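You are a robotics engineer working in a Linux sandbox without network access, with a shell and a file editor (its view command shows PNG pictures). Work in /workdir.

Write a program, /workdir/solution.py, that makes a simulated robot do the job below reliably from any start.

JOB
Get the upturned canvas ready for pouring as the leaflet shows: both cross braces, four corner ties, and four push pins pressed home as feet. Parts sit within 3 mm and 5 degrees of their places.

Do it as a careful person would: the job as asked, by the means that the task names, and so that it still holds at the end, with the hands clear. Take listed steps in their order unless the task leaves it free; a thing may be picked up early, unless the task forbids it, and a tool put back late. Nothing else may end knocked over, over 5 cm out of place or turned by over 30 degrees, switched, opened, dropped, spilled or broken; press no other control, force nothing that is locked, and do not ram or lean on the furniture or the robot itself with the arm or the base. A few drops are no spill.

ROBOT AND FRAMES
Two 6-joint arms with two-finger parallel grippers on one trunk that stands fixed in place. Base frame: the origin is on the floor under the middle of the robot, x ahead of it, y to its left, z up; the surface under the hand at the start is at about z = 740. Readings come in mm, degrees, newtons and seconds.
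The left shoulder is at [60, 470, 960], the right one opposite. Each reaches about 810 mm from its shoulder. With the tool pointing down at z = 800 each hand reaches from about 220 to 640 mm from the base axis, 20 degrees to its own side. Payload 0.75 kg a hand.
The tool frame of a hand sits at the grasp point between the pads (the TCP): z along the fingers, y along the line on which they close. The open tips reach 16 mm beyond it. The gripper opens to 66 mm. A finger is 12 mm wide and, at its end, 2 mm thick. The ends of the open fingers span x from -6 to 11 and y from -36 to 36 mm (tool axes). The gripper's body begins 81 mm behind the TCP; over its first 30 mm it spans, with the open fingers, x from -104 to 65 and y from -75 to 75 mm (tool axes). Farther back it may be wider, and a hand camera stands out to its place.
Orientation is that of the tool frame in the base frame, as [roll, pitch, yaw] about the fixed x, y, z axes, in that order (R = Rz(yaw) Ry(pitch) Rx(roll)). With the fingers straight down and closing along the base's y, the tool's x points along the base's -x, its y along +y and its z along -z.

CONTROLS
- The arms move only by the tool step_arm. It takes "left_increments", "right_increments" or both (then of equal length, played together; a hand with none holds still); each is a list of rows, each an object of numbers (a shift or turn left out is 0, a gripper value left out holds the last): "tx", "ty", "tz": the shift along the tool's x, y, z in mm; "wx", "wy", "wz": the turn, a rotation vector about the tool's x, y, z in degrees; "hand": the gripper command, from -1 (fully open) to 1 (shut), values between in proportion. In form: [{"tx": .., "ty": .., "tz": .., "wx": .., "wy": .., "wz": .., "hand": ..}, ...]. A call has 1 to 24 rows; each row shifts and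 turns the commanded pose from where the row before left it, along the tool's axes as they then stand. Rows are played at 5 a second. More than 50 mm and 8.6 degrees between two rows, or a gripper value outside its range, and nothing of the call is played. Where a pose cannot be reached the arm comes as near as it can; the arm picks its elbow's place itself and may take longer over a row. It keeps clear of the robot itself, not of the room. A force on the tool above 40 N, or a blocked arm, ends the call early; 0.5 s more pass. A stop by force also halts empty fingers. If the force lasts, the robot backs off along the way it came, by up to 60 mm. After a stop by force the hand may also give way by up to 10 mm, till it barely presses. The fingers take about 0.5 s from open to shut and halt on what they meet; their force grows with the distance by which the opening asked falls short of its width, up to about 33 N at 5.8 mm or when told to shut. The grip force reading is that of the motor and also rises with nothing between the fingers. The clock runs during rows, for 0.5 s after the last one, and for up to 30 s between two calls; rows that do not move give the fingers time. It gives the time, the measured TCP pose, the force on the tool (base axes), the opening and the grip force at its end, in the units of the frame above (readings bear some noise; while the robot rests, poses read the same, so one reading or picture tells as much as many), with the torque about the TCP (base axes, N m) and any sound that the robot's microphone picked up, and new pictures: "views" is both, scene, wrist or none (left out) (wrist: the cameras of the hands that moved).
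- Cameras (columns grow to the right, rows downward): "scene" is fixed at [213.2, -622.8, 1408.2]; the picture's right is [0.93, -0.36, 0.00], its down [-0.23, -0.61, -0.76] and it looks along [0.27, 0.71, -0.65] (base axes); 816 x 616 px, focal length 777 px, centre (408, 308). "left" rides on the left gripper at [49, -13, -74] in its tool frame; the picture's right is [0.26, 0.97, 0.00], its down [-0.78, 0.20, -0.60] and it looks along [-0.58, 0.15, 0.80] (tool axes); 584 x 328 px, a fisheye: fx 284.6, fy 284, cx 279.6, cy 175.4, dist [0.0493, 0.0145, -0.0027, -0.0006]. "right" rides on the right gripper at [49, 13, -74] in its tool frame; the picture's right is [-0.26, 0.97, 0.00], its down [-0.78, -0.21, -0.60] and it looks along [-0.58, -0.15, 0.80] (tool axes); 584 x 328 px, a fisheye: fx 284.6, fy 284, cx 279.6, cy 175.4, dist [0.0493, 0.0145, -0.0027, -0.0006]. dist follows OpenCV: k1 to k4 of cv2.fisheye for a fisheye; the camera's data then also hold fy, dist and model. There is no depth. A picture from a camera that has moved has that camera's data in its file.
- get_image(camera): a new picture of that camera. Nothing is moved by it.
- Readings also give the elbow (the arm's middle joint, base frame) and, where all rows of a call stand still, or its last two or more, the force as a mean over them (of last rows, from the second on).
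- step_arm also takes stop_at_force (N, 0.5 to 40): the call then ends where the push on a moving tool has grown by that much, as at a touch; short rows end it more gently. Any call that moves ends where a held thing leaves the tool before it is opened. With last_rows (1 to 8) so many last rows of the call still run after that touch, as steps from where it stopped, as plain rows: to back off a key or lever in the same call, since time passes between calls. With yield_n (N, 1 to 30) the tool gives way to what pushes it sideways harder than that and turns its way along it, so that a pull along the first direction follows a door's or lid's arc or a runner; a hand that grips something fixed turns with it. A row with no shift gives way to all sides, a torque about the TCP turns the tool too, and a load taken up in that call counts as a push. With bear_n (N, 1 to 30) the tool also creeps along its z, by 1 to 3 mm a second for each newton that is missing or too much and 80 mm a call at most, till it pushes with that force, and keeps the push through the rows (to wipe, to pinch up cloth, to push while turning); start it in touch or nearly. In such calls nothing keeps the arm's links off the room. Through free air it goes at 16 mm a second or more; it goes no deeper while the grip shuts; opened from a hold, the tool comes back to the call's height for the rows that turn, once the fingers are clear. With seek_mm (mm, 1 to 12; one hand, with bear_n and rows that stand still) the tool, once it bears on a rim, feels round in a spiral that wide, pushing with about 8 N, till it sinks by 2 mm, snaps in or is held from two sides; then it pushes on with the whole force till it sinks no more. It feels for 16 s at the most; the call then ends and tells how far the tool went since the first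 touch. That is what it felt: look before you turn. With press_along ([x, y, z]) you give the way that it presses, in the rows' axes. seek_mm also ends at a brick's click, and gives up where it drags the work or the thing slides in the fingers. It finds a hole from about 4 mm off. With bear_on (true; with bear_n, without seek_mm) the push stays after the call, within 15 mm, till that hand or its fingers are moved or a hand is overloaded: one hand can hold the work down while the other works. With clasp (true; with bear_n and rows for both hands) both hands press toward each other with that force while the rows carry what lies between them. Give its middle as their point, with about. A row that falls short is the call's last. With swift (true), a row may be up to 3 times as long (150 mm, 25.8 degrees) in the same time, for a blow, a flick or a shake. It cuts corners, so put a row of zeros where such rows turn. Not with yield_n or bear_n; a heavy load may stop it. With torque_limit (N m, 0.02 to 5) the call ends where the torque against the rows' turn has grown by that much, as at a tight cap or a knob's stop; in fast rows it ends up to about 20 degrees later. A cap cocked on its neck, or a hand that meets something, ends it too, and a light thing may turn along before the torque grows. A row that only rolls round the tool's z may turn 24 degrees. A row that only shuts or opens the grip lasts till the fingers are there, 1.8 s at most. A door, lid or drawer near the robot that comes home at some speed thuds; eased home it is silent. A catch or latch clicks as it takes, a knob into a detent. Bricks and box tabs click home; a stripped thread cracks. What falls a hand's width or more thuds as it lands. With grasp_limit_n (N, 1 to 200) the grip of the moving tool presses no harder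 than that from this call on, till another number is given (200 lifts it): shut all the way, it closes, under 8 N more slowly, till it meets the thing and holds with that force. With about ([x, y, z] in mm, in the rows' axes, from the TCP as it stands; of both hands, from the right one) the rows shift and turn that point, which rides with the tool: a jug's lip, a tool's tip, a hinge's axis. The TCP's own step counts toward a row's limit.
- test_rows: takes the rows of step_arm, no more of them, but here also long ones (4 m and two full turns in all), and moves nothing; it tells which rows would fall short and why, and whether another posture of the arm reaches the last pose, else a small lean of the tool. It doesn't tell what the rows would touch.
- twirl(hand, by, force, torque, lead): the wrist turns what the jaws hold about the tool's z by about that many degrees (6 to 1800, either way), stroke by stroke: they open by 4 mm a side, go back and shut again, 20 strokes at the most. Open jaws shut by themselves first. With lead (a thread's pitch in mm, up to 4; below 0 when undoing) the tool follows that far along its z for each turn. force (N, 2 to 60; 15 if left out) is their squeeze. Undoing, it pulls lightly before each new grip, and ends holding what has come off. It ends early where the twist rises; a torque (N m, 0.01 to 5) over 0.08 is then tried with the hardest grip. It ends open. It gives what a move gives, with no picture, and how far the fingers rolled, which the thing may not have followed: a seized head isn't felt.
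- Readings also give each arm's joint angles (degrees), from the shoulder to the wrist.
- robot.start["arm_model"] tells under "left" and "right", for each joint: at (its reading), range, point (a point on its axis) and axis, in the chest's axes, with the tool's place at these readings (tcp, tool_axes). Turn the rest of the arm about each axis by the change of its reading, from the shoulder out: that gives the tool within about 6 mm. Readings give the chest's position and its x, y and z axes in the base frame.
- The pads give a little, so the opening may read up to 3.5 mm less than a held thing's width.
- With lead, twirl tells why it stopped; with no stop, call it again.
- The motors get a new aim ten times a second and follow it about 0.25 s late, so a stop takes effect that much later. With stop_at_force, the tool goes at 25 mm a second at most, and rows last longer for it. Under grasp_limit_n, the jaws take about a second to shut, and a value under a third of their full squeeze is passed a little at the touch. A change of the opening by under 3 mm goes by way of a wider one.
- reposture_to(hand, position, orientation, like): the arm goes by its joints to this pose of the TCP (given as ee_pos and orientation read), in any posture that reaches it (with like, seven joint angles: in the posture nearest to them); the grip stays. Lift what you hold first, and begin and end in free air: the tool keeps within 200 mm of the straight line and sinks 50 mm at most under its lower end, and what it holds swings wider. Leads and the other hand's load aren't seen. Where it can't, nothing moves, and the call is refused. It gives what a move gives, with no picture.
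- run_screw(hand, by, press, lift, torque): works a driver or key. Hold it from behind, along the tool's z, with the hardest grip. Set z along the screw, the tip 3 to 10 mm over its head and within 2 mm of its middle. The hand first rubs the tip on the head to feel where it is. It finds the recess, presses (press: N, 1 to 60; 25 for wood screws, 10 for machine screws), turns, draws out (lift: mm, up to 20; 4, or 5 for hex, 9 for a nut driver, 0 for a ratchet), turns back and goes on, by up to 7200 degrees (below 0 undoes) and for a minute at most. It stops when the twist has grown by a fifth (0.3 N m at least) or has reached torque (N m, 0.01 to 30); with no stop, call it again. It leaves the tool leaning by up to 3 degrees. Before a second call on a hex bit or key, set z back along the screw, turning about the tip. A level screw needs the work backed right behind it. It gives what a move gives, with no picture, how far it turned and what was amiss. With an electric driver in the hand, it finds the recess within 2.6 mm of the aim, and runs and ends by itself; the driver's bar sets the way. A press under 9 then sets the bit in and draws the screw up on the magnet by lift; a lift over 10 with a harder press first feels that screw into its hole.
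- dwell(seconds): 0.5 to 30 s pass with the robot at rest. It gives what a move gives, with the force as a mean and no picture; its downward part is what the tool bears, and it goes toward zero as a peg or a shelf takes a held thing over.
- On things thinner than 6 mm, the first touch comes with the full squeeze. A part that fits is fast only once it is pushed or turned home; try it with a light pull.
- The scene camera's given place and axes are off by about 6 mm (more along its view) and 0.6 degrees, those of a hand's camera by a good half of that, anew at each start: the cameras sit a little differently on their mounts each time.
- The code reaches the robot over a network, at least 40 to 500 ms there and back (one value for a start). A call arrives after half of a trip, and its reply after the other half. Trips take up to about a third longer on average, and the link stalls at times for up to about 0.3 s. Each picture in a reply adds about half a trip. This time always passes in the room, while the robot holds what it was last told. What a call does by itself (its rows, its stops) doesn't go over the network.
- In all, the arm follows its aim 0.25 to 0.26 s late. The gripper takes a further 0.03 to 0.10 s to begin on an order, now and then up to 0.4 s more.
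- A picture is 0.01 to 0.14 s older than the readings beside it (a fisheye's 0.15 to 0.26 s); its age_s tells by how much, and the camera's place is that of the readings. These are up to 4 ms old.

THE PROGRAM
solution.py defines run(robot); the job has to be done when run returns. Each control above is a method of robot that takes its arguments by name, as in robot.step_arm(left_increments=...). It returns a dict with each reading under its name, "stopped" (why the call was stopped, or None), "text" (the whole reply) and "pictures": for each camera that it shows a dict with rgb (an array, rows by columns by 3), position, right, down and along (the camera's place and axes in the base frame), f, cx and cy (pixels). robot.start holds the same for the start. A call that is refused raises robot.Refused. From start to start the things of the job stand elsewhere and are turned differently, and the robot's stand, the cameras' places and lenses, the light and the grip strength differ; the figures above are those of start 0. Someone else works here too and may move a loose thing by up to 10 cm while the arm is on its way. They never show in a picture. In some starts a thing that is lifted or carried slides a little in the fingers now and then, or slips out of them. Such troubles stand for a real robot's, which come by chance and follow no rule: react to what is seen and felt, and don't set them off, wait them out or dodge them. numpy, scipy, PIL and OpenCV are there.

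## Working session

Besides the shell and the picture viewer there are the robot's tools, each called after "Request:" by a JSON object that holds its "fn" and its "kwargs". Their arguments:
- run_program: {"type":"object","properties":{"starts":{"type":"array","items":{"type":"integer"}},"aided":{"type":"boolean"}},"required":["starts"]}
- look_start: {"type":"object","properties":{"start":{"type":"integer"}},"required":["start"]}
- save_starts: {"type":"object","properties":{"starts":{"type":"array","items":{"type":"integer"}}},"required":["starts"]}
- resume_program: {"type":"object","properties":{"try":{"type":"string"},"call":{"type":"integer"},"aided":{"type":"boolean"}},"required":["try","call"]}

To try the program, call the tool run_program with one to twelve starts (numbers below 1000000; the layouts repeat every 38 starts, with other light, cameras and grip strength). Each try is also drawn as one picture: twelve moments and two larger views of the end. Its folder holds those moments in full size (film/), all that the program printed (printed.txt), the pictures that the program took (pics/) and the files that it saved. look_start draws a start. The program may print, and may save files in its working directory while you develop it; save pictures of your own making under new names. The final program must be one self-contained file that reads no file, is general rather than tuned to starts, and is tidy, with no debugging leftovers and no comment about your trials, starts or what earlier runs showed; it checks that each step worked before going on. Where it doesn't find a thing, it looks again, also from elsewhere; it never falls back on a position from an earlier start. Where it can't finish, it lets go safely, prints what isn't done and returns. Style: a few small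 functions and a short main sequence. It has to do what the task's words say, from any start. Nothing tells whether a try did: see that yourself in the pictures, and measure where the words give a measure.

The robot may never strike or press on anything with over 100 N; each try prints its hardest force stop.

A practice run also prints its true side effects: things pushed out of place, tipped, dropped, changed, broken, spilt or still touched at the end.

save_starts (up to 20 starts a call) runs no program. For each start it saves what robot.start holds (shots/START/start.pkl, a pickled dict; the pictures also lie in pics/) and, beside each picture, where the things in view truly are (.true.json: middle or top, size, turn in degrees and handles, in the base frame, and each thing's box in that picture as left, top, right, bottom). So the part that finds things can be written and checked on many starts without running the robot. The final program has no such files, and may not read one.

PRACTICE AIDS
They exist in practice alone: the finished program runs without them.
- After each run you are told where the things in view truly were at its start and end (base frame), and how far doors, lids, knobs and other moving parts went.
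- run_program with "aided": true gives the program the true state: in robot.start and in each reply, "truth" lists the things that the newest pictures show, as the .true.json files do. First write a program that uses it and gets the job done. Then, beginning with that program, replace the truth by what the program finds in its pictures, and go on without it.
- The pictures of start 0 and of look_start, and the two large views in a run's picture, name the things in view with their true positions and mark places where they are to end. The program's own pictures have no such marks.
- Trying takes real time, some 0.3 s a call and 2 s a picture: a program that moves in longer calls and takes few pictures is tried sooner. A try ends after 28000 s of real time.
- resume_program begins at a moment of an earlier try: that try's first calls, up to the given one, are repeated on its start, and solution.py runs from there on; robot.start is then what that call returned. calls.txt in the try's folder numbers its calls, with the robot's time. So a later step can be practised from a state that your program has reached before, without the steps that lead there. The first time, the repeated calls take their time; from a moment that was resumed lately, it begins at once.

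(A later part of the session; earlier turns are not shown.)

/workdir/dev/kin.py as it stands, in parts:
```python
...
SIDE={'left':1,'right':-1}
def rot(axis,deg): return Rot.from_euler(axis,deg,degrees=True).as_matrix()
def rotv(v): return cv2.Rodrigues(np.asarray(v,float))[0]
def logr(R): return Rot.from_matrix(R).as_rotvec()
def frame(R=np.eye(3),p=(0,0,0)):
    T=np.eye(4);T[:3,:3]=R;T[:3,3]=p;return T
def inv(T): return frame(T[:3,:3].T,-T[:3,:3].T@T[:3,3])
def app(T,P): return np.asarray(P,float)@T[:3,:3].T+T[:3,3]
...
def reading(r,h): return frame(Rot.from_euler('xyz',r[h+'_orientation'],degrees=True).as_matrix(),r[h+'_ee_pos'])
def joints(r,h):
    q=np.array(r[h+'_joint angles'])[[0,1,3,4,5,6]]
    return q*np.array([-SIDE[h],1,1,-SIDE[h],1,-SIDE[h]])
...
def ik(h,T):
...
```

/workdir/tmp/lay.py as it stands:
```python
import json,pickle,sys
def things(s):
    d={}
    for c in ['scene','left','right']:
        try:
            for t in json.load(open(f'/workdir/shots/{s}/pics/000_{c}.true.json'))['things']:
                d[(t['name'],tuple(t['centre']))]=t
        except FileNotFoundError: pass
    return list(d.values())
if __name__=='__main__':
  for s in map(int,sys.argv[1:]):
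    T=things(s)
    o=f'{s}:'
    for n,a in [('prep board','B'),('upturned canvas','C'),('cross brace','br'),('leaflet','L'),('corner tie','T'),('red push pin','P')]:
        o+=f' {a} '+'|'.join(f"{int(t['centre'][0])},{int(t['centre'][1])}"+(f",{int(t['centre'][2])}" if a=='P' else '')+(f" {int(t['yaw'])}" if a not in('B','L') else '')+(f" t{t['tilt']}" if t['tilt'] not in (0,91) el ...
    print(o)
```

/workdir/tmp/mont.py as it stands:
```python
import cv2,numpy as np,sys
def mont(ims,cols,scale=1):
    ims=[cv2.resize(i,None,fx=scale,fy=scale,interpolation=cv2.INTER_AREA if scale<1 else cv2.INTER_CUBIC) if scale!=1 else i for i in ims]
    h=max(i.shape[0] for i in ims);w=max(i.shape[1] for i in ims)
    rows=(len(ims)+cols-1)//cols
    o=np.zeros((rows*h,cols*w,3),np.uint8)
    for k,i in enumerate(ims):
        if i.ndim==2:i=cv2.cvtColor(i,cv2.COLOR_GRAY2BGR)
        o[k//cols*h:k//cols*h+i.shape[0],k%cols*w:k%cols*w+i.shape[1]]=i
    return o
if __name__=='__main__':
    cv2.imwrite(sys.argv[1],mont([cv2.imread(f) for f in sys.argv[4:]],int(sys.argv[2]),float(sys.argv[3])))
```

Request:
{"fn": "run_program", "kwargs": {"starts": [5,18], "aided": true}}

```text
start 5: the program ran to its end; ended at 406 s after 252 calls; force stops 0; side effects: none; picture: runs/004_start5/film.png
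truly, at the start (base frame, mm): upturned canvas middle [435.0, 2.0, 759.0], turned -90.0 degrees; cross brace middle [435.0, 148.0, 751.0], turned -180.0 degrees; cross brace middle [435.0, 196.0, 751.0], turned -180.0 degrees; corner tie middle [357.0, -196.0, 750.0], turned -87.0 degrees; corner tie middle [409.0, -196.0, 750.0], turned -92.0 degrees; corner tie middle [461.0, -196.0, 750.0], turned -89.0 degrees; corner tie middle [512.0, -233.0, 750.0], turned 89.0 degrees; red push pin middle [271.0, -30.0, 749.0], turned 115.0 degrees; red push pin middle [634.0, 291.0, 749.0], turned -51.0 degrees; red push pin middle [586.0, 235.0, 759.0], turned 122.0 degrees; red push pin middle [548.0, 202.0, 755.0], turned -128.0 degrees; yellow t-shirt middle [412.0, 380.0, 763.0], its own corners (two of the hem, then the upper outer ends) [[321.0, 389.0, 742.0], [370.0, 311.0, 755.0], [437.0, 279.0, 751.0], [410.0, 487.0, 741.0]], the middle of its top edge [503.0, 316.0, 754.0], 24% lying open; purple t-shirt middle [399.0, -397.0, 761.0], its own corners (two of the hem, then the upper outer ends) [[356.0, -405.0, 745.0], [342.0, -378.0, 742.0], [385.0, -442.0, 741.0], [342.0, -324.0, 741.0]], the middle of its top edge [438.0, -408.0, 746.0], 27% lying open; prep board middle [435.0, 2.0, 748.0], turned -90.0 degrees; leaflet middle [693.0, 2.0, 873.0], turned -90.0 degrees; folded teal t-shirt middle [650.0, -379.0, 770.0], turned -89.0 degrees
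truly, at the end (base frame, mm): upturned canvas middle [435.0, 2.0, 759.0], turned -90.0 degrees; cross brace middle [435.0, 148.0, 751.0], turned -180.0 degrees; cross brace middle [435.0, 196.0, 751.0], turned -180.0 degrees; corner tie middle [357.0, -196.0, 750.0], turned -87.0 degrees; corner tie middle [409.0, -196.0, 750.0], turned -92.0 degrees; corner tie middle [461.0, -196.0, 750.0], turned -89.0 degrees; corner tie middle [512.0, -233.0, 750.0], turned 89.0 degrees; red push pin middle [271.0, -30.0, 749.0], turned 115.0 degrees; red push pin middle [634.0, 291.0, 749.0], turned -51.0 degrees; red push pin middle [586.0, 235.0, 759.0], turned 122.0 degrees; red push pin middle [548.0, 202.0, 755.0], turned -128.0 degrees; yellow t-shirt middle [412.0, 380.0, 763.0], its own corners (two of the hem, then the upper outer ends) [[321.0, 389.0, 742.0], [370.0, 311.0, 755.0], [437.0, 279.0, 751.0], [410.0, 487.0, 741.0]], the middle of its top edge [503.0, 316.0, 754.0], 24% lying open; purple t-shirt middle [399.0, -397.0, 761.0], its own corners (two of the hem, then the upper outer ends) [[356.0, -405.0, 745.0], [342.0, -378.0, 742.0], [385.0, -442.0, 741.0], [342.0, -324.0, 741.0]], the middle of its top edge [438.0, -408.0, 746.0], 27% lying open; teal paint jar middle [350.0, -600.0, 772.0], turned -100.0 degrees; pink paint jar middle [425.0, -665.0, 772.0], turned -87.0 degrees; gold paint jar middle [335.0, -685.0, 772.0], turned -83.0 degrees

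start 18: the program ran to its end; ended at 350 s after 252 calls; force stops 0; side effects: none; picture: runs/004_start18/film.png
truly, at the start (base frame, mm): upturned canvas middle [385.0, -48.0, 759.0], turned -90.0 degrees; cross brace middle [385.0, 98.0, 751.0], turned 180.0 degrees; cross brace middle [385.0, 146.0, 751.0], turned 180.0 degrees; corner tie middle [307.0, -246.0, 750.0], turned -87.0 degrees; corner tie middle [359.0, -246.0, 750.0], turned -92.0 degrees; corner tie middle [411.0, -246.0, 750.0], turned -89.0 degrees; corner tie middle [463.0, -246.0, 750.0], turned -94.0 degrees; red push pin middle [226.0, 36.0, 749.0], turned 11.0 degrees; red push pin middle [485.0, 261.0, 749.0], turned 76.0 degrees; red push pin middle [235.0, 157.0, 749.0], turned 77.0 degrees; red push pin middle [533.0, 132.0, 749.0], turned 149.0 degrees; yellow t-shirt middle [362.0, 330.0, 763.0], its own corners (two of the hem, then the upper outer ends) [[271.0, 339.0, 742.0], [320.0, 261.0, 755.0], [387.0, 229.0, 751.0], [360.0, 437.0, 741.0]], the middle of its top edge [453.0, 266.0, 754.0], 24% lying open; prep board middle [385.0, -48.0, 748.0], turned -90.0 degrees; leaflet middle [642.0, -3.0, 873.0], turned -92.0 degrees
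truly, at the end (base frame, mm): upturned canvas middle [385.0, -48.0, 759.0], turned -90.0 degrees; cross brace middle [385.0, 98.0, 751.0], turned 180.0 degrees; cross brace middle [385.0, 146.0, 751.0], turned 180.0 degrees; corner tie middle [307.0, -246.0, 750.0], turned -87.0 degrees; corner tie middle [359.0, -246.0, 750.0], turned -92.0 degrees; corner tie middle [411.0, -246.0, 750.0], turned -89.0 degrees; corner tie middle [463.0, -246.0, 750.0], turned -94.0 degrees; red push pin middle [226.0, 36.0, 749.0], turned 11.0 degrees; red push pin middle [485.0, 261.0, 749.0], turned 76.0 degrees; red push pin middle [235.0, 157.0, 749.0], turned 77.0 degrees; yellow t-shirt middle [362.0, 330.0, 763.0], its own corners (two of the hem, then the upper outer ends) [[271.0, 339.0, 742.0], [320.0, 261.0, 755.0], [387.0, 229.0, 751.0], [360.0, 437.0, 741.0]], the middle of its top edge [453.0, 266.0, 754.0], 24% lying open; purple t-shirt middle [349.0, -447.0, 761.0], its own corners (two of the hem, then the upper outer ends) [[306.0, -455.0, 745.0], [292.0, -428.0, 742.0], [335.0, -492.0, 741.0], [292.0, -374.0, 741.0]], the middle of its top edge [388.0, -458.0, 746.0], 27% lying open; teal paint jar middle [300.0, -650.0, 772.0], turned -100.0 degrees; folded teal t-shirt middle [600.0, -429.0, 770.0], turned -89.0 degrees; folded teal t-shirt middle [606.0, -424.0, 750.0], turned -91.0 degrees; shipping label middle [520.0, -670.0, 815.0], turned -90.0 degrees
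```

```bash
ls /workdir/runs
```

```text
003_start5
004_start18
004_start5
```

```bash
cd /workdir/dev; cat > ld.py <<'E'
import pickle,cv2,glob
def rundir(tag):
    return sorted(glob.glob(f'/workdir/runs/{tag}'))[-1]
def load(d):
    out=[]
    with open(d+'/log.pkl','rb') as f:
        while True:
            try: out.append(pickle.load(f))
            except (EOFError,pickle.UnpicklingError): return out
def pic(d,e,c):
    p=dict(e['r']['pictures'][c]);p['rgb']=cv2.imread(f"{d}/pics/{e['n']:03d}_{c}.png")[...,::-1].copy();return p
E
ls ../runs/004_start5/pics | grep png | head -12 | tr '\n' ' '; python3 - <<'E'
from kin import *
from ld import *
for d in ['004_start5','004_start18']:
  L=load('../runs/'+d)
  print([e['n'] for e in L if e['name']!='note' and e['r']['pictures']][:10])
  for h in SIDE:
    S=[(ik(h,b['cmd']),ik(h,reading(a['r'],h))) for a,b in zip(L,L[1:]) if b['name']=='note' and b['h']==h]
    o=1 if h=='left' else 2
    print(d,h,S[o-1][0])
    for j in range(6):
        print(j,np.array([ (m-c)[j] for c,m in S[o+16*j-1:o+16*j+16]]))
    E=np.array([m-c for c,m in S[o+96:]]);D=np.diff([c for c,m in S[o+95:]],axis=0)
    print('pos',np.array([np.median(E[D[:,j]>5,j]) for j in range(6)]),np.array([np.std(E[D[:,j]>5,j]) for j in range(6)]))
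    print('neg',np.array([np.median(E[D[:,j]<-5,j]) for j in range(6)]),np.array([np.std(E[D[:,j]<-5,j]) for j in range(6)]))
E
```

```text
000_left.png 000_right.png 000_scene.png 002_left.png 012_left.png 022_left.png 031_left.png 041_left.png 050_left.png 060_left.png 070_left.png 079_left.png [0, 2, 10, 18, 26, 34, 42, 50, 58, 66]
004_start5 left [ -65.61   52.61   35.07   27.12   83.4  -152.83]
0 [-0.07  0.16  0.35  0.36  0.29  0.27  0.37  0.18  0.25 -0.04 -0.28 -0.46 -0.34 -0.41 -0.42 -0.49 -0.38]
1 [1.4  1.32 2.02 2.   2.22 2.34 2.77 2.   1.97 1.8  1.77 1.36 1.23 0.52 0.16 0.46 0.44]
2 [-1.25 -0.4  -1.2  -1.11 -1.22 -2.46 -1.93 -1.47 -1.9  -1.52 -0.95 -1.37 -1.11 -0.52 -1.38 -0.67 -1.2 ]
3 [ 0.24  0.43  0.47  0.7   0.65  0.29  0.52  0.63  0.3   0.06  0.22 -0.03  0.17  0.09 -0.05 -0.1  -0.03]
4 [0.34 0.8  1.73 0.67 1.1  1.15 1.34 1.45 1.18 0.72 1.16 0.93 0.47 0.46 0.4  1.34 0.8 ]
5 [ 0.31  0.57  0.74  0.93  0.77  0.97  0.73  0.82  0.89  0.67  0.34  0.21 -0.14  0.23  0.34  0.01  0.12]
pos [-0.24 -0.06 -0.82  0.23  0.3  -0.59] [0.12 0.5  0.28 0.25 0.32 0.36]
neg [0.29 1.29 0.1  0.47 0.36 0.28] [0.14 0.35 0.73 0.17 0.22 0.23]
004_start5 right [55.38 18.17 92.96 -1.85 52.04 -9.53]
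0 [-0.07  0.15  0.18  0.06  0.09  0.16  0.29  0.19  0.12 -0.14 -0.34 -0.43 -0.42 -0.27 -0.48 -0.35 -0.35]
1 [-0.08  0.21  0.41  0.68  0.89  0.96  0.8   1.02  0.91  0.64  0.37  0.15 -0.14 -0.31 -0.38 -0.5  -0.41]
2 [-0.07  0.18  0.45  0.58  0.68  0.71  0.54  0.75  0.32  0.11  0.07 -0.15 -0.42 -0.51 -0.1  -0.32 -0.25]
3 [-0.57 -0.34 -0.29 -0.05 -0.17  0.24 -0.2  -0.02 -0.18 -0.36 -0.61 -0.87  0.03 -0.54 -0.03 -0.52 -0.23]
4 [ 0.39  0.33  0.32  0.38  0.64  0.45  0.57  0.5   0.2  -0.02  0.35  0.21 -0.15 -0.15 -0.23  0.07  0.15]
5 [ 0.04  0.29  0.14  0.41  0.61  0.74  0.14  0.48  0.33  0.03 -0.18 -0.03 -0.28  0.1  -0.26  0.06 -0.06]
pos [-0.19 -0.13 -0.57 -0.31  0.17 -0.36] [0.15 0.33 0.36 0.3  0.36 0.28]
neg [ 0.22  0.88  0.09 -0.17  0.44  0.58] [0.22 0.49 0.65 0.13 0.25 0.25]
[0, 2, 10, 18, 26, 34, 42, 50, 58, 66]
004_start18 left [-54.96  24.32  84.74  -5.17  59.75  71.64]
0 [ 0.37  0.42  0.32  0.47  0.45  0.16  0.48  0.57  0.26 -0.04 -0.28 -0.34 -0.36 -0.24 -0.22 -0.32 -0.49]
1 [-0.04  0.25  0.51  0.74  0.95  1.16  1.08  0.7   0.79  0.5   0.25 -0.01 -0.21 -0.4  -0.48 -0.27 -0.39]
2 [ 0.12  0.16  0.39  0.1   0.45  0.47  0.13  0.33  0.23 -0.02  0.02  0.06 -0.14 -0.38 -0.26 -0.14 -0.36]
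3 [ 0.14  0.38  0.32  0.53  0.44  0.47  0.51  0.17 -0.11 -0.2  -0.08 -0.24 -0.49 -0.09 -0.04 -0.2  -0.25]
4 [ 0.12  0.29  0.46  0.24  0.47  0.48  0.55  0.49  0.75  0.33  0.29  0.04 -0.12  0.01  0.33  0.12  0.3 ]
5 [ 0.18  0.11  0.35  0.63  0.13  0.63  0.6   0.71  0.75  0.51  0.02 -0.1  -0.13 -0.36 -0.09 -0.48 -0.42]
pos [-0.26 -0.2  -0.47  0.01  0.13 -0.52] [0.32 0.23 0.27 0.33 0.33 0.43]
neg [0.27 1.01 0.29 0.36 0.28 0.46] [0.11 0.3  0.45 0.23 0.19 0.17]
004_start18 right [ 70.34  36.53  59.88 -28.38  91.37 -67.19]
0 [-0.05  0.23  0.4   0.4   0.24  0.35  0.38  0.18  0.11 -0.14 -0.21 -0.22 -0.37 -0.22 -0.11 -0.38 -0.22]
1 [ 0.33  0.56  0.82  1.01  1.27  1.66  1.44  1.92  1.64  1.37  1.05  0.8   0.54  0.36  0.17 -0.09  0.32]
2 [-0.96 -0.69 -0.63 -0.64 -0.32 -0.33 -0.36  0.11  0.03 -0.22 -0.53 -0.47 -0.72 -0.65 -0.64 -0.65 -0.83]
3 [ 0.03  0.21  0.17  0.4   0.03  0.35  0.04  0.34  0.13 -0.21 -0.37 -0.17 -0.42 -0.38 -0.36 -0.3  -0.33]
4 [ 0.54  0.68  0.77  0.2   0.45  0.27  0.54  0.32  0.3   0.16  0.16 -0.13 -0.29  0.11 -0.27  0.04  0.3 ]
5 [-0.15  0.08  0.19  0.18  0.36  0.16  0.36  0.45  0.06 -0.2  -0.44 -0.34 -0.53 -0.74 -0.62 -0.62 -0.26]
pos [-0.24 -0.16 -0.42  0.04  0.19 -0.14] [0.11 0.46 0.34 0.27 0.32 0.24]
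neg [0.18 0.61 0.09 0.05 0.19 0.26] [0.15 0.4  0.79 0.1  0.2  0.27]
```

```bash
cd /workdir/dev; df -h /workdir | tail -1; sed -n 1,12p ../runs/004_start5/calls.txt | tr '\n' ';'; python3 - <<'E'
from kin import *
from ld import *
L=load('../runs/004_start5')
for h,o in [('left',1),('right',2)]:
    S=[(b['cmd'],reading(a['r'],h),joints(a['r'],h),a['r']) for a,b in zip(L,L[1:]) if b['name']=='note' and b['h']==h]
    for c,m,q,r in S[o+80:o+96]: print(ik(h,m)-ik(h,c),q-ik(h,c),m[:3,3]-c[:3,3],r[h+'_contact_force'])
print(set(l for e in L if e['name']=='step_arm' for l in e['r']['text'].split('\n') if not l.startswith(('left','right','chest','time'))))
E
```

```text
/dev/vda        252G  1.6G   80G   2% /
1 1.9 s step_arm;2 5.3 s step_arm;3 6.5 s step_arm;4 7.5 s step_arm;5 8.6 s step_arm;6 9.6 s step_arm;7 10.6 s step_arm;8 11.6 s step_arm;9 12.7 s step_arm;10 14.0 s step_arm;11 15.1 s step_arm;12 16.2 s step_arm;[-0.02  1.57 -1.71  0.04  0.77  0.57] [ 0.01  1.59 -1.77  0.08  0.7   0.58] [ 0.63 -1.2  -7.06] [0.8, -1.9, -0.7]
[-0.04  1.61 -1.81  0.06  1.13  0.74] [ 0.01  1.59 -1.67  0.08  0.9   0.73] [ 0.13 -0.4  -7.06] [-1.6, 2.6, -1.4]
[-0.02  1.5  -1.62  0.02  0.97  0.93] [ 0.01  1.59 -1.67  0.08  1.    0.98] [ 0.23 -0.4  -6.96] [0.3, 2.4, -1.7]
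[-0.01  1.62 -1.65  0.06  0.56  0.77] [ 0.01  1.69 -1.77  0.08  0.6   0.83] [ 0.93 -1.6  -7.86] [3.5, -6.7, 0.8]
[ 0.    1.27 -2.27  0.08  1.46  0.97] [ 0.01  1.39 -2.47  0.08  1.5   1.03] [ 0.73 -0.4  -0.96] [-3.7, 8.6, -2.0]
[ 0.01  1.51 -1.57  0.13  0.68  0.73] [ 0.01  1.69 -1.87  0.18  0.8   0.83] [ 1.03 -0.9  -7.06] [2.6, -5.5, 1.0]
[-0.01  1.7  -1.87  0.19  1.02  0.82] [ 0.01  1.69 -1.87  0.18  0.9   0.83] [ 0.93 -0.5  -7.36] [1.3, -2.6, 1.2]
[-0.02  1.55 -1.96  0.17  1.31  0.89] [ 0.01  1.49 -1.87  0.08  1.2   0.93] [ 0.53  0.   -5.46] [-1.6, 4.0, -1.6]
[-0.01  1.58 -2.05  0.17  1.36  0.67] [ 0.01  1.49 -1.87  0.18  1.2   0.68] [ 0.63  0.   -5.26] [-2.3, 2.1, -0.8]
[-0.    1.44 -1.81  0.13  1.18  0.34] [ 0.01  1.49 -1.97  0.18  1.2   0.43] [ 0.63  0.   -5.16] [-1.9, 3.4, -1.1]
[-0.01  1.63 -1.13  0.18  0.34  0.21] [ 0.01  1.69 -1.27  0.18  0.3   0.28] [  0.93  -0.8  -10.66] [2.3, -6.4, 0.7]
[-0.03  1.57 -1.24  0.2   0.84 -0.14] [ 0.01  1.59 -1.27  0.18  0.8  -0.07] [ 0.33  0.4  -9.56] [-0.8, 1.9, -1.5]
[ 0.    1.36 -1.92  0.18  1.35  0.23] [ 0.01  1.49 -2.07  0.18  1.4   0.33] [ 0.73  0.3  -3.66] [-2.6, 7.0, -1.5]
[-0.02  1.51 -2.89  0.2   1.66  0.34] [ 0.01  1.69 -3.17  0.18  1.7   0.53] [ 1.23 -1.2   0.14] [1.2, -0.8, 0.9]
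[-0.02  1.7  -2.39  0.2   1.13  0.01] [ 0.01  1.79 -2.47  0.18  1.1   0.13] [ 1.33 -1.5  -4.56] [1.4, -5.9, 0.2]
[ 0.02  1.89 -1.16  0.16  0.58  0.12] [ 0.01  1.89 -1.07  0.18  0.5   0.03] [  0.73   0.2  -13.36] [1.4, -1.7, -0.3]
[-0.09 -0.03 -0.12 -0.39  0.16  0.29] [-0.08  0.03 -0.26 -0.45  0.26  0.28] [ 1.6  -1.    0.85] [-2.1, -2.0, 0.2]
[-0.1  -0.01 -0.14 -0.06  0.2   0.14] [-0.08  0.13 -0.26 -0.15  0.26  0.13] [ 0.9  -0.5   0.75] [0.1, 0.2, 0.1]
[-0.09 -0.02 -0.13 -0.07  0.19  0.41] [-0.08  0.13 -0.26 -0.15  0.26  0.38] [ 0.8  -0.5   0.75] [-0.1, 0.0, 0.1]
[-0.08  0.01 -0.18 -0.46  0.13  0.61] [-0.08  0.13 -0.26 -0.55  0.16  0.63] [ 1.9  -0.7   0.85] [0.2, 0.9, 0.6]
[-0.03 -0.01 -0.12 -0.59  0.24  0.74] [-0.08  0.13 -0.26 -0.55  0.36  0.63] [ 1.5  -1.2   0.65] [0.4, -0.1, -0.3]
[-0.04  0.03 -0.16 -0.07  0.34  0.14] [-0.08  0.13 -0.26 -0.05  0.36  0.03] [ 0.3  -0.6   0.35] [-0.2, 1.4, -0.2]
[-0.07 -0.01 -0.12 -0.32  0.27  0.48] [-0.08  0.13 -0.26 -0.35  0.26  0.53] [ 1.1  -1.1   0.55] [0.0, -0.1, -0.5]
[-0.07  0.01 -0.17 -0.4   0.53  0.33] [-0.08  0.13 -0.26 -0.45  0.56  0.33] [ 0.9  -1.7   0.45] [-1.0, -0.8, 0.3]
[-0.06  0.04 -0.16 -0.38  0.07  0.03] [-0.08  0.13 -0.26 -0.45  0.06  0.08] [ 1.6  -0.4   0.55] [0.6, 0.5, 0.8]
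[-0.06  0.04 -0.12 -0.3   0.06 -0.18] [-0.08  0.13 -0.26 -0.35  0.06 -0.17] [ 1.3  -0.4   0.35] [1.0, 0.8, 0.7]
[-0.01  0.05 -0.11 -0.4  -0.04 -0.03] [-0.08  0.13 -0.16 -0.35 -0.04 -0.22] [ 1.4  -0.1   0.35] [0.5, 1.6, 0.3]
[-0.01  0.03 -0.07 -0.4  -0.07 -0.28] [-0.08  0.13 -0.16 -0.35 -0.04 -0.47] [ 1.3  -0.2   0.25] [0.5, 0.6, 1.1]
[-0.04  0.02 -0.03 -0.45 -0.12  0.1 ] [-0.08  0.13 -0.16 -0.45 -0.04  0.03] [ 1.6  -0.4   0.15] [0.7, 0.4, 0.0]
[-0.05  0.01 -0.02 -0.39 -0.1  -0.26] [-0.08  0.13 -0.16 -0.45 -0.04 -0.27] [ 1.5  -0.5   0.15] [0.8, 1.2, 1.1]
[-0.03  0.03 -0.04 -0.45 -0.03  0.06] [-0.08  0.13 -0.16 -0.45 -0.04 -0.07] [ 1.4  -0.6   0.05] [0.8, 1.3, 0.0]
[-0.05  0.01  0.01 -0.46 -0.02 -0.06] [-0.08  0.13 -0.16 -0.45  0.06 -0.07] [ 1.4  -0.9  -0.05] [0.2, 0.6, -0.7]
set()
```

```bash
cd /workdir; python3 tmp/mont.py tmp/a.jpg 5 0.6 $(for i in 1 2 3 4 6 7 8 9 10 12 13 14 17 20 21 23 27 28 31 32 33 34 35 36 37; do echo shots/$i/pics/000_left.png; done)
```

```text
(no output)
```

View /workdir/tmp/a.jpg

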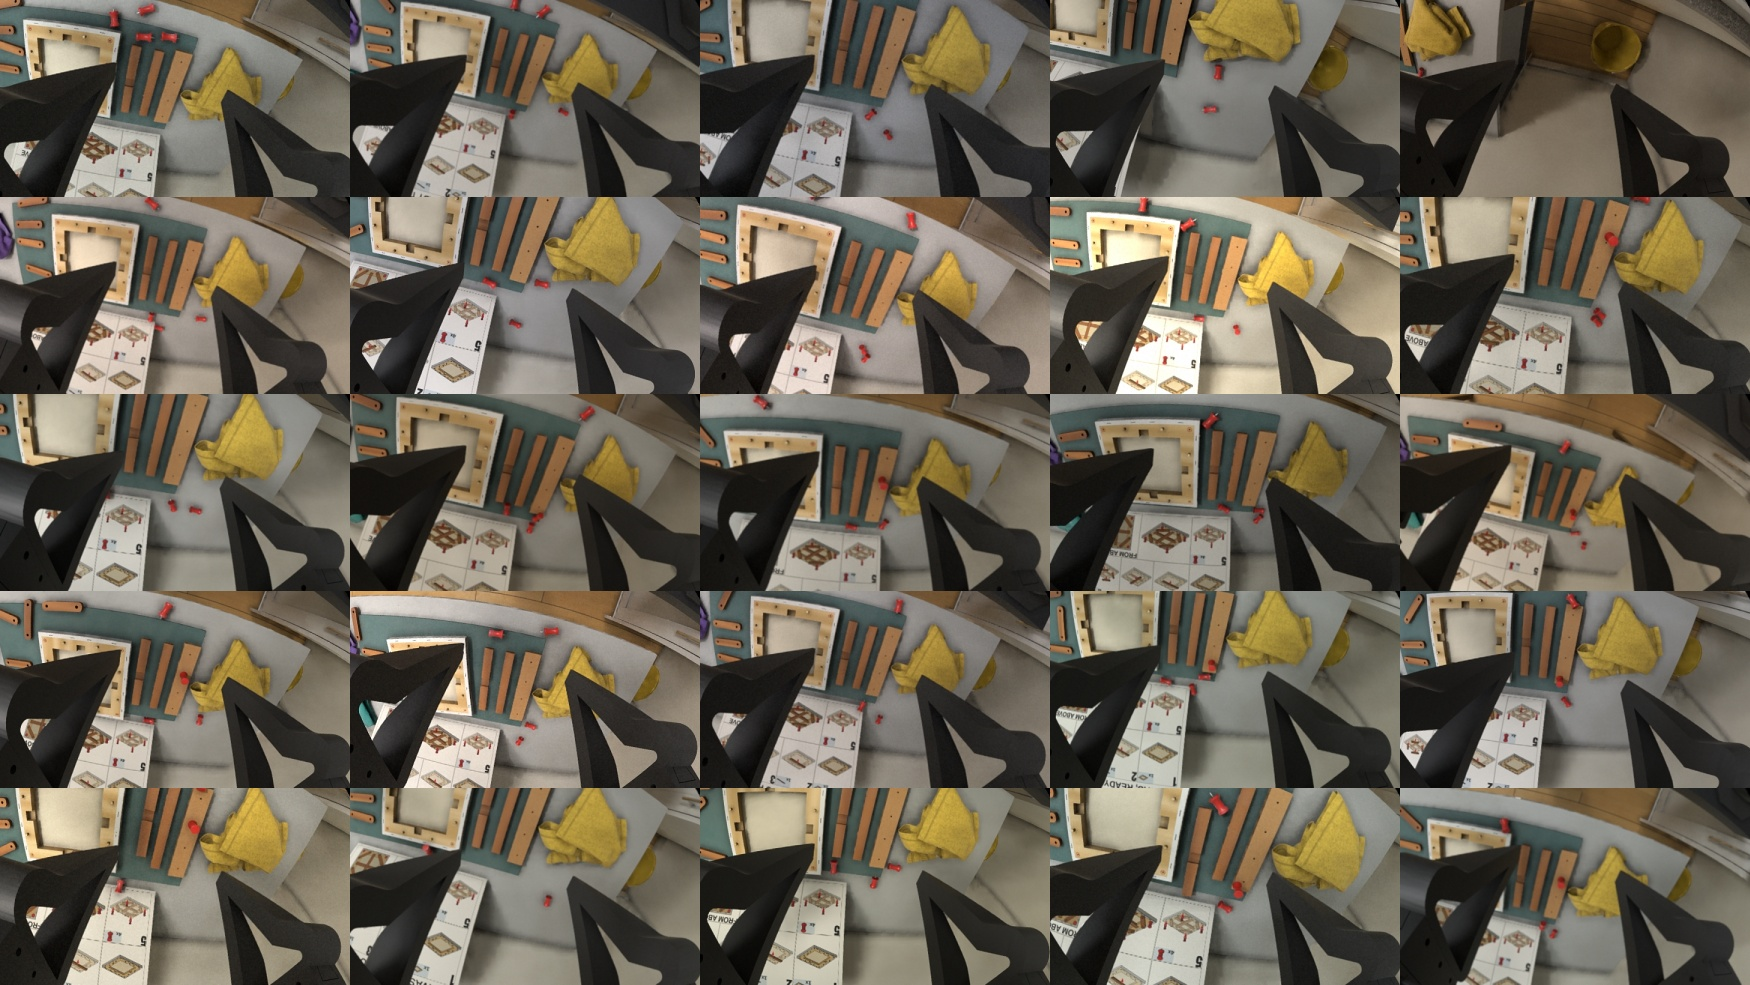

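```bash
cd /workdir/dev; cat > ld.py <<'E'
import pickle,cv2,glob,os
def rundir(tag):
    return sorted(glob.glob(f'/workdir/runs/{tag}'))[-1]
def load(d):
    out=[]
    with open(d+'/log.pkl','rb') as f:
        while True:
            try: out.append(pickle.load(f))
            except (EOFError,pickle.UnpicklingError): break
    for c in ['left','right','scene']:
        fs=sorted(glob.glob(f'{d}/pics/*_{c}.png'),key=lambda f:int(os.path.basename(f).split('_')[0]))
        es=[e for e in out if 'r' in e and c in e['r']['pictures']]
        if len(fs)!=len(es): print('pic mismatch',c,len(fs),len(es))
        for e,f in zip(es,fs): e['r']['pictures'][c]['file']=f
    return out
def pic(e,c):
    p=dict(e['r']['pictures'][c]);p['rgb']=cv2.imread(p['file'])[...,::-1].copy();return p
E
cp ../tmp/mont.py ../tmp/lay.py .; cat > v0.py <<'E'
from kin import *
class View:
    def __init__(s,p):
        s.p=p;s.rgb=p['rgb']
        U,_,V=np.linalg.svd(np.array([p['right'],p['down'],p['along']]).T)
        s.cam=frame(U@V,p['position'])
        f=cv2.GaussianBlur(s.rgb.astype('f4'),(0,0),.7)
        t=f.sum(2)+30
        s.F=np.dstack([np.log(t),(f[...,0]-f[...,1])/t,(f[...,1]-f[...,2])/t]).astype('f4')
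    def px(s,P):
        p=s.p;r=np.hypot(P[...,0],P[...,1])+1e-9
        if 'dist' in p:
            t=np.arctan2(r,P[...,2]);k=p['dist'];u=np.minimum(t*t,2.2)
            g=t*(1+u*(k[0]+u*(k[1]+u*(k[2]+u*k[3]))))/r
        else: g=1/np.maximum(P[...,2],1)
        return np.stack([p['f']*g*P[...,0]+p['cx'],p.get('fy',p['f'])*g*P[...,1]+p['cy']],-1)
    def ray(s,uv):
        p=s.p;d=(np.asarray(uv,float)-[p['cx'],p['cy']])/[p['f'],p['fy']]
        r=np.linalg.norm(d,axis=-1,keepdims=True)+1e-9;t=r;k=p['dist']
        for _ in range(8):u=t*t;t=r/(1+u*(k[0]+u*(k[1]+u*(k[2]+u*k[3]))))
        return np.concatenate([d/r*np.sin(t),np.cos(t)],-1)
    def at(s,img,uv,border=0):
        return cv2.remap(img,uv[...,0].astype('f4'),uv[...,1].astype('f4'),cv2.INTER_LINEAR,borderValue=(border,)*3)
    def plan(s,img,T,x0,x1,y0,y1,step,z=0):
        X,Y=np.meshgrid(np.arange(x0,x1,step),np.arange(y0,y1,step))
        return s.at(img,s.px(app(T,np.stack([X,Y,X*0+z],-1))))
def seg(a,b,n,c,step=4):
    a,b=np.array(a,float),np.array(b,float);k=max(1,round(np.linalg.norm(b-a)/step))
    return [[*(a+(b-a)*(i+.5)/k),*((b-a)/np.linalg.norm(b-a)),*n,*c] for i in range(k)]
G=dict(w=101,i=74,n=90,nw=10.2,h=92,ro=4.6,o=110)
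def canvas_edges(g=G):
    E=[]
    E+=seg([g['w'],-98,0],[g['w'],98,0],[1,0,0],[0,-5,-5,0])
    for s in (1,-1):
        E+=seg([g['i'],s*13,0],[g['i'],s*71,0],[-1,0,0],[0,0,0,1])
        E+=seg([76,s*g['nw'],0],[88,s*g['nw'],0],[0,-s,0],[0,0,0,2],3)
    E+=seg([g['n'],-8,0],[g['n'],8,0],[-1,0,0],[0,0,0,3],3)
    E+=seg([g['o'],-106,0],[g['o'],106,0],[1,0,0],[-1,0,0,4],6)
    for a in np.arange(0,6.28,.524):
        c,s=np.cos(a),np.sin(a);E.append([g['h']+g['ro']*c,g['h']+g['ro']*s,0,-s,c,0,c,s,0,0,-6,0,5])
    E=np.array(E)
    return np.concatenate([np.hstack([(E[:,:9].reshape(-1,3)@rot('z',a).T).reshape(-1,9),E[:,9:]]) for a in (0,90,180,270)])
def twist(x): return frame(rotv(x[3:]),x[:3])
def measure(v,T,E,reach):
    P=E[:,:3];uv=v.px(app(T,P));t=v.px(app(T,P+.1*E[:,3:6]))-uv
    n=t[:,::-1]*[1,-1];n/=np.linalg.norm(n,axis=1,keepdims=True)
    n*=np.sign(((v.px(app(T,P+.1*E[:,6:9]))-uv)*n).sum(1))[:,None]
    d=np.arange(-reach-1.5,reach+1.6,.5)
    pts=uv[:,None]+n[:,None]*d[:,None]
    tt=(n[:,::-1]*[1,-1])[:,None]
    F=sum(v.at(v.F,pts+k*tt) for k in(-1.5,0,1.5))/3;ok=v.at(v.ok,pts)>.99
    g=F[:,4:]-F[:,:-4]
    sc=np.where(np.abs(E[:,9:12]).sum(1)[:,None]>0,(g*E[:,None,9:12]).sum(2),np.linalg.norm(g*[1,4,4],axis=2))
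    sc=sc*(ok[:,4:]&ok[:,:-4]);d=d[2:-2]
    k=np.argmax((sc*np.exp(-.5*(d/reach)**2))[:,1:-1],1)+1;i=np.arange(len(k))
    a,b,c=sc[i,k-1],sc[i,k],sc[i,k+1]
    good=(b>.1)&(b>=a)&(b>=c)&(a>0)&(c>0)&ok[:,len(d)//2+2]
    off=d[k]+.25*(a-c)/np.minimum(a-2*b+c,-1e-6)
    return uv,n,off,good,ok[:,len(d)//2+2]
def fit(v,T0,E,sig,reaches,T=None):
    T=T0 if T is None else T
    for reach in reaches:
        uv,n,off,good,vis=measure(v,T,E,reach)
        P=E[good,:3];ng=n[good];tg=uv[good]+ng*off[good,None]
        for it in range(4):
            f=lambda T:((v.px(app(T,P))-tg)*ng).sum(1)
            r=f(T);J=np.array([(f(T@twist(e*1e-4))-r)/1e-4 for e in np.eye(6)]).T
            s=max(.5,reach/3/(1+it/2));w=1/(1+(r/s)**2)**2/s**2
            D=inv(T0)@T;x=np.r_[D[:3,3],logr(D[:3,:3])]
            H=J.T@(J*w[:,None]);Hp=np.diag(1/np.array(sig)**2)
            T=T@twist(-np.linalg.solve(H+Hp,J.T@(w*r)+Hp@x))
    uv,n,off,good,vis=measure(v,T,E,2)
    inl=good&(abs(off)<1)
    return T,H,inl.sum(),inl.sum()/max(1,vis.sum()),(uv,n,off,inl)
def woodness(F): return np.exp(-((F[...,1]-.06)/.05)**2-((F[...,2]-.115)/.05)**2).astype('f4')
def coarse(v,Tw,span=50,yaws=(-6,-3,0,3,6)):
    best=None
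    X,Y=np.meshgrid(*[np.arange(-120,121,3)]*2);m=np.maximum(abs(X),abs(Y));K=((m>74)&(m<101)).astype('f4');K-=K.mean()
    W=(woodness(v.F)-.2)*v.ok
    for y in yaws:
        T=inv(v.cam)@Tw@frame(rot('z',y));a=120+span
        S=cv2.matchTemplate(v.plan(W,T,-a,a+1,-a,a+1,3),K,cv2.TM_CCORR)
        _,mx,_,l=cv2.minMaxLoc(S)
        if best is None or mx>best[0]:best=mx,T@frame(p=[l[0]*3-span,l[1]*3-span,0])
    return best[1]
def darkmask(v):
    m=cv2.morphologyEx(((v.rgb.max(2)<60)&(abs(v.F[...,1])<.04)&(v.F[...,2]<.05)).astype('u1'),cv2.MORPH_OPEN,np.ones((5,5)))
    v.ok=1-cv2.dilate(m,np.ones((7,7))).astype('f4')
E
cat > c1.py <<'E'
from v0 import *
from ld import *
from mont import mont
import sys
E=canvas_edges();out=[];ims=[];res={k:[] for k in range(6)}
for d,c in [('004_start5',[435,2,764]),('004_start18',[385,-48,764])]:
    L=load('../runs/'+d)
    for i,e in enumerate(L):
        if e['name']!='step_arm':continue
        for h in e['r']['pictures']:
            v=View(pic(e,h));darkmask(v);Tw=frame(p=c)
            T,H,n,fr,(uv,nn,off,inl)=fit(v,coarse(v,Tw),E,[20,20,20,.1,.1,.1],[12,12,8,6,4,3,2,2])
            cam=Tw@inv(T);tool=reading(e['r'],h);M=inv(tool)@v.cam
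            out.append(dict(d=d,h=h,n=e['n'],T=T,H=H,Tw=Tw,tool=tool,M=M,fr=fr,cnt=n,cmd=L[i+1]['cmd'],r=e['r']))
            if fr>.6:
                sc=((v.px(app(T,E[:,:3]+.1*E[:,6:9]))-uv)*nn).sum(1)/.1
                for k in res:res[k]+=list((off/sc)[inl&(E[:,12]==k)])
            im=v.rgb[...,::-1].copy()
            for u,g in zip(uv,inl):
                if 0<u[0]<583 and 0<u[1]<327:im[round(u[1]),round(u[0])]=(0,255,0) if g else (255,0,255)
            ims.append(im)
print(np.array([o['fr'] for o in out]))
print({k:(np.mean(r).round(2),np.std(r).round(2),len(r)) for k,r in res.items()})
pickle.dump(out,open('cal.pkl','wb'));cv2.imwrite('../tmp/a.png',mont(ims[14::25],3))
E
time python3 c1.py
```

```text
[0.66 0.48 0.51 0.66 0.66 0.67 0.66 0.47 0.49 0.36 0.64 0.37 0.63 0.37 0.62 0.64 0.65 0.49 0.69 0.63 0.27 0.61 0.2  0.25 0.62 0.3  0.35 0.65 0.57 0.73 0.68 0.39 0.69 0.22 0.65 0.62 0.61 0.33 0.69
 0.69 0.68 0.7  0.71 0.69 0.71 0.68 0.66 0.71 0.68 0.67 0.68 0.67 0.6  0.72 0.68 0.61 0.63 0.65 0.66 0.66 0.67 0.64 0.66 0.71 0.41 0.69 0.66 0.67 0.68 0.66 0.62 0.73 0.67 0.7  0.43 0.71 0.79 0.77
 0.79 0.74 0.77 0.77 0.79 0.78 0.78 0.76 0.76 0.76 0.79 0.76 0.76 0.77 0.78 0.76 0.82 0.73 0.73 0.74 0.71 0.81 0.84 0.8  0.75 0.77 0.8  0.71 0.82 0.78 0.82 0.76 0.7  0.73 0.78 0.81 0.65 0.66 0.67
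 0.66 0.66 0.67 0.67 0.65 0.64 0.66 0.69 0.69 0.67 0.67 0.66 0.7  0.67 0.65 0.66 0.67 0.67 0.69 0.67 0.62 0.68 0.73 0.71 0.71 0.22 0.65 0.68 0.68 0.65 0.68 0.67 0.64 0.32 0.7 ]
{0: (np.float64(0.0), np.float64(0.17), 16666), 1: (np.float64(0.12), np.float64(0.23), 10061), 2: (np.float64(0.23), np.float64(0.26), 2892), 3: (np.float64(0.22), np.float64(0.27), 1844), 4: (np.float64(0.85), np.float64(0.35), 3163), 5: (np.float64(0.12), np.float64(0.44), 1974)}
real	0m11.296s
user	0m11.111s
sys	0m0.296s
```

View /workdir/tmp/a.png

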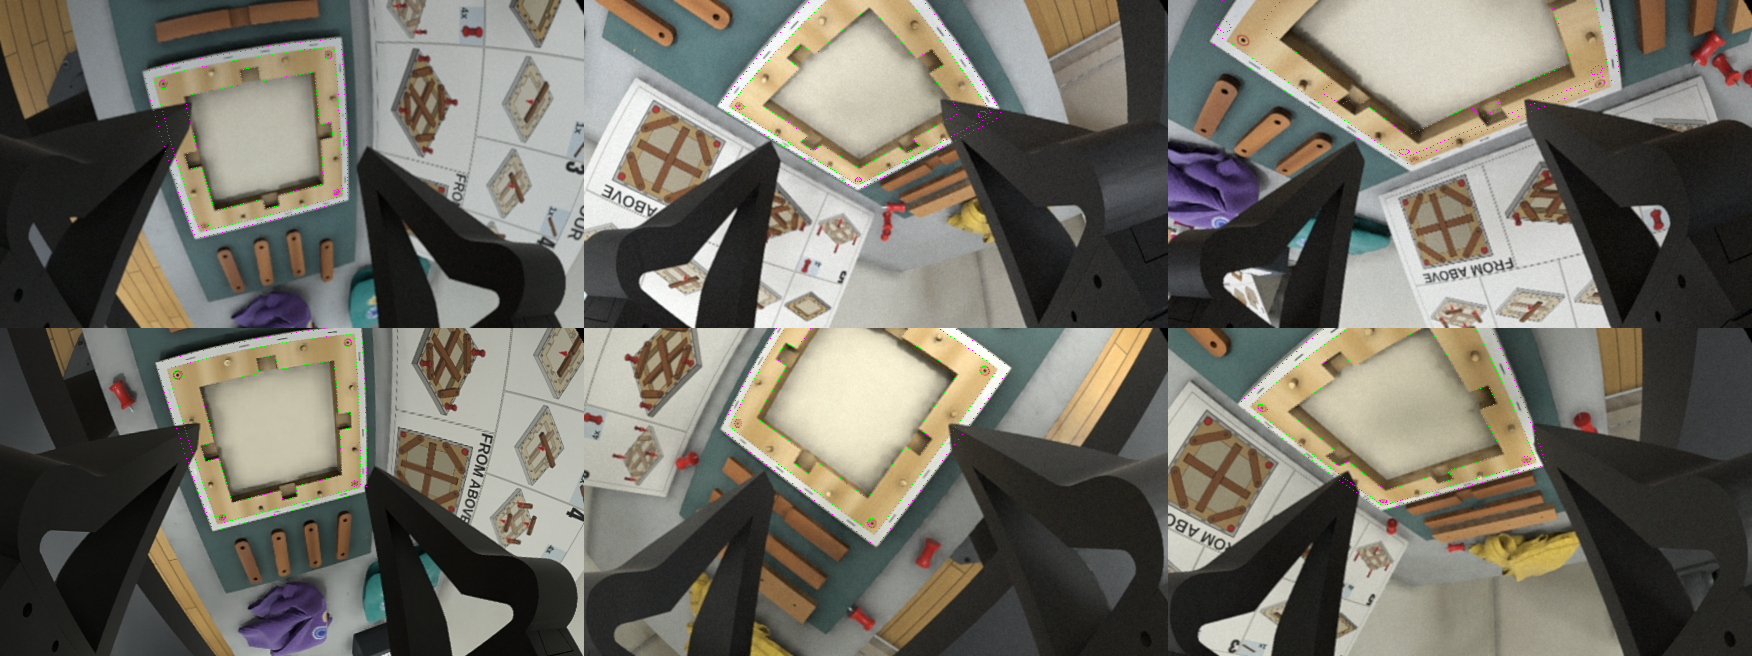

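```bash
cd /workdir/dev; python3 - <<'E'
s=open('v0.py').read()
s=s.replace("        s.F=np.dstack","        s.lin=np.dstack([t,f[...,0]-f[...,1],f[...,1]-f[...,2]])\n        s.F=np.dstack")
s=s.replace("v.at(v.F,pts+k*tt)","v.at(v.lin,pts+k*tt)").replace("g=F[:,4:]-F[:,:-4]","g=(F[:,4:]-F[:,:-4])/(F[:,:,0].max(1)[:,None,None]+1)")
open('v0.py','w').write(s)
s=open('c1.py').read()
s=s.replace("T,H,n,fr,(uv,nn,off,inl)=fit(v,coarse(v,Tw),E,[20,20,20,.1,.1,.1],[12,12,8,6,4,3,2,2])","T,H,n,fr,(uv,nn,off,inl)=max([fit(v,coarse(v,Tw@frame(p=[0,0,dz])),E,[20,20,20,.1,.1,.1],[20,12,12,8,6,4,3,2,2]) for dz in (0,15,-15)],key=lambda a:a[2])")
open('c1.py','w').write(s)
E
python3 c1.py; cat > c2.py <<'E'
from v0 import *
from scipy.optimize import least_squares
C=[o for o in pickle.load(open('cal.pkl','rb')) if o['fr']>.65]
for d in sorted(set(o['d'] for o in C)):
  for h in SIDE:
    S=[o for o in C if o['d']==d and o['h']==h]
    print(d,h)
    for o in S[:3]+S[13:19]:
        tr=o['Tw']@inv(o['T'])@inv(o['M'])
        print(ik(h,o['tool']).round(),tr[:3,3]-o['tool'][:3,3],np.degrees(logr(tr[:3,:3]@o['tool'][:3,:3].T)),np.degrees(logr(o['tool'][:3,:3].T@tr[:3,:3])))
E
python3 c2.py
```

```text
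[0.74 0.77 0.78 0.74 0.75 0.74 0.77 0.79 0.76 0.73 0.73 0.77 0.75 0.77 0.72 0.73 0.81 0.76 0.79 0.75 0.78 0.8  0.73 0.71 0.73 0.79 0.78 0.78 0.75 0.81 0.78 0.75 0.77 0.8  0.71 0.77 0.69 0.81 0.78
 0.76 0.75 0.78 0.77 0.79 0.8  0.79 0.72 0.81 0.78 0.76 0.75 0.79 0.83 0.79 0.8  0.76 0.69 0.79 0.78 0.76 0.79 0.81 0.78 0.8  0.83 0.76 0.74 0.85 0.74 0.77 0.75 0.85 0.78 0.84 0.73 0.8  0.87 0.84
 0.86 0.84 0.85 0.81 0.83 0.87 0.87 0.84 0.86 0.86 0.86 0.87 0.84 0.86 0.85 0.86 0.85 0.88 0.83 0.79 0.83 0.87 0.85 0.85 0.87 0.82 0.91 0.87 0.83 0.84 0.9  0.85 0.84 0.83 0.87 0.86 0.78 0.8  0.79
 0.78 0.81 0.79 0.84 0.81 0.76 0.78 0.81 0.81 0.78 0.81 0.81 0.85 0.81 0.8  0.77 0.8  0.79 0.79 0.79 0.79 0.78 0.79 0.76 0.8  0.83 0.74 0.77 0.87 0.71 0.78 0.77 0.7  0.73 0.77]
{0: (np.float64(0.0), np.float64(0.15), 19912), 1: (np.float64(0.12), np.float64(0.16), 11796), 2: (np.float64(0.02), np.float64(0.16), 3783), 3: (np.float64(0.17), np.float64(0.16), 2083), 4: (np.float64(0.36), np.float64(0.28), 8967), 5: (np.float64(0.56), np.float64(0.22), 1513)}
004_start18 left
[-55.  24.  84.  -5.  60.  72.] [-3.18  0.7   2.6 ] [-1.05  0.55  2.75] [-0.54 -0.72 -2.86]
[-58.  24.  84.  -5.  60.  72.] [-3.13 -0.04  1.98] [-0.98  0.71  2.58] [-0.4  -0.78 -2.71]
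[-55.  24.  85.  -5.  60.  72.] [-3.26  0.31  1.97] [-1.03  0.65  2.5 ] [-0.41 -0.82 -2.63]
[-62.  34.  54.  13.  88.  54.] [-6.13 -1.18  0.06] [-1.68  0.42  1.97] [-0.04 -1.3  -2.28]
[ -82.   42.   47.   26.   85. -131.] [-3.43 -2.33  1.86] [-1.13  0.29  1.97] [-0.07  0.24 -2.27]
[-76.  42.  65.  31.  63.  -7.] [-6.27 -1.03  0.13] [-1.88  0.49  2.07] [ 0.35 -0.56 -2.76]
[-70.  26.  86.  26.  48.  -1.] [-4.01 -2.53  1.39] [-1.43  0.35  2.37] [-0.24 -0.29 -2.76]
[-71.  29.  75.   7.  61.  -9.] [-4.27 -1.88  1.47] [-1.21  0.33  2.28] [ 0.13 -0.74 -2.49]
[-50.  32.  82. -21.  47.  59.] [-2.72  0.43  3.01] [-0.78  0.74  2.68] [-0.58 -0.65 -2.75]
004_start18 right
[ 70.  37.  59. -28.  92. -67.] [ -9.03   2.34 -11.14] [ 3.11  1.48 -0.67] [ 0.81 -3.1   1.43]
[ 67.  37.  60. -28.  91. -67.] [ -9.61   3.23 -10.57] [ 3.08  1.19 -0.45] [ 0.94 -2.94  1.25]
[ 70.  37.  59. -28.  92. -67.] [ -8.46   2.97 -11.03] [ 2.97  1.32 -0.63] [ 0.83 -2.9   1.37]
[  75.   46.   44.  -32.  107. -149.] [ -5.25  -1.33 -10.73] [ 2.26  1.51 -0.61] [ 2.66 -0.16  0.81]
[50. 33. 74.  3. 74. 50.] [-1.36  5.93 -4.58] [ 3.02 -0.29 -2.16] [-3.13 -0.3   1.99]
[51. 19. 96.  6. 47. 34.] [ 0.64  6.16 -0.82] [ 3.07  0.08 -2.92] [-2.36 -1.43  3.22]
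[ 39.  18. 107.  33.  36.  16.] [6.59 0.8  1.14] [ 1.79 -0.84 -3.65] [-1.5  -2.52  2.93]
[ 55.  19.  94.  -9.  48. 111.] [-1.51  3.29 -2.49] [ 3.2   0.61 -1.85] [-1.48  2.03  2.78]
[ 59.   4. 101.  -2.  64.  39.] [-4.39  8.29 -2.88] [ 3.34  0.28 -2.13] [-2.79 -1.14  2.58]
004_start5 left
[ -66.   52.   36.   27.   83. -153.] [6.   4.56 2.77] [ 2.81 -3.59  5.59] [ 2.93 -5.4  -3.78]
[ -68.   54.   34.   27.   84. -153.] [6.68 4.46 2.98] [ 2.38 -3.75  5.67] [ 2.99 -5.2  -3.97]
[ -66.   54.   33.   28.   84. -152.] [6.02 4.26 3.01] [ 2.56 -3.73  5.78] [ 3.07 -5.31 -4.04]
[-46.  24.  86.  -7.  60.  81.] [ 6.68 11.2  -6.  ] [ 6.02 -0.24  2.22] [ 2.91  5.4  -1.89]
[-54.  30.  61.  12.  84.  61.] [ 9.26 10.06  1.9 ] [ 4.67 -2.54  4.79] [ 0.33  6.1  -3.73]
[ -76.   32.   65.   26.   75. -129.] [9.42 4.03 4.65] [ 2.23 -4.22  4.6 ] [ 0.58 -5.92 -2.93]
[ -56.   56.   34.   18.   90. -146.] [ 3.45  6.22 -1.6 ] [ 5.52 -3.38  5.4 ] [ 2.6  -6.8  -4.26]
[-68.  36.  77.  31.  55.  -4.] [9.49 6.97 2.61] [ 2.27 -3.86  3.09] [-4.57  2.67 -1.26]
[-61.  22.  93.  23.  43.   8.] [ 9.9  8.3 -2.2] [ 3.62 -2.53  2.98] [-3.51  3.97 -0.49]
004_start5 right
[55. 18. 93. -2. 53. -9.] [-7.8  -0.93  3.72] [ 0.8   0.22 -0.41] [-0.39 -0.6   0.59]
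[ 52.  18.  93.  -2.  52. -10.] [-6.58 -0.12  3.87] [ 0.8  -0.01 -0.23] [-0.27 -0.69  0.37]
[55. 18. 93. -2. 52. -9.] [-7.43 -1.28  3.46] [ 0.47  0.29 -0.32] [-0.34 -0.28  0.46]
[60. 37. 58. -3. 81. 26.] [-7.02  2.75  2.88] [0.77 0.15 0.14] [-0.74 -0.3  -0.08]
[50. 49. 44.  3. 88. 50.] [-3.85  4.63  3.7 ] [0.58 0.15 0.12] [-0.58  0.16 -0.14]
[50. 32. 75.  5. 55. 35.] [-4.09  3.42  5.2 ] [ 0.65  0.16 -0.26] [-0.6  -0.07  0.39]
[40. 30. 88. 27. 42. 24.] [-1.71  0.86  5.66] [ 0.38 -0.13 -0.44] [-0.34 -0.33  0.36]
[ 54.  32.  72.  -8.  57. 107.] [-2.6   4.19  4.14] [0.85 0.5  0.14] [-0.16  0.96  0.2 ]
[56. 17. 83. -2. 68. 36.] [-6.    4.2   5.16] [ 0.59  0.13 -0.32] [-0.54 -0.12  0.41]
```

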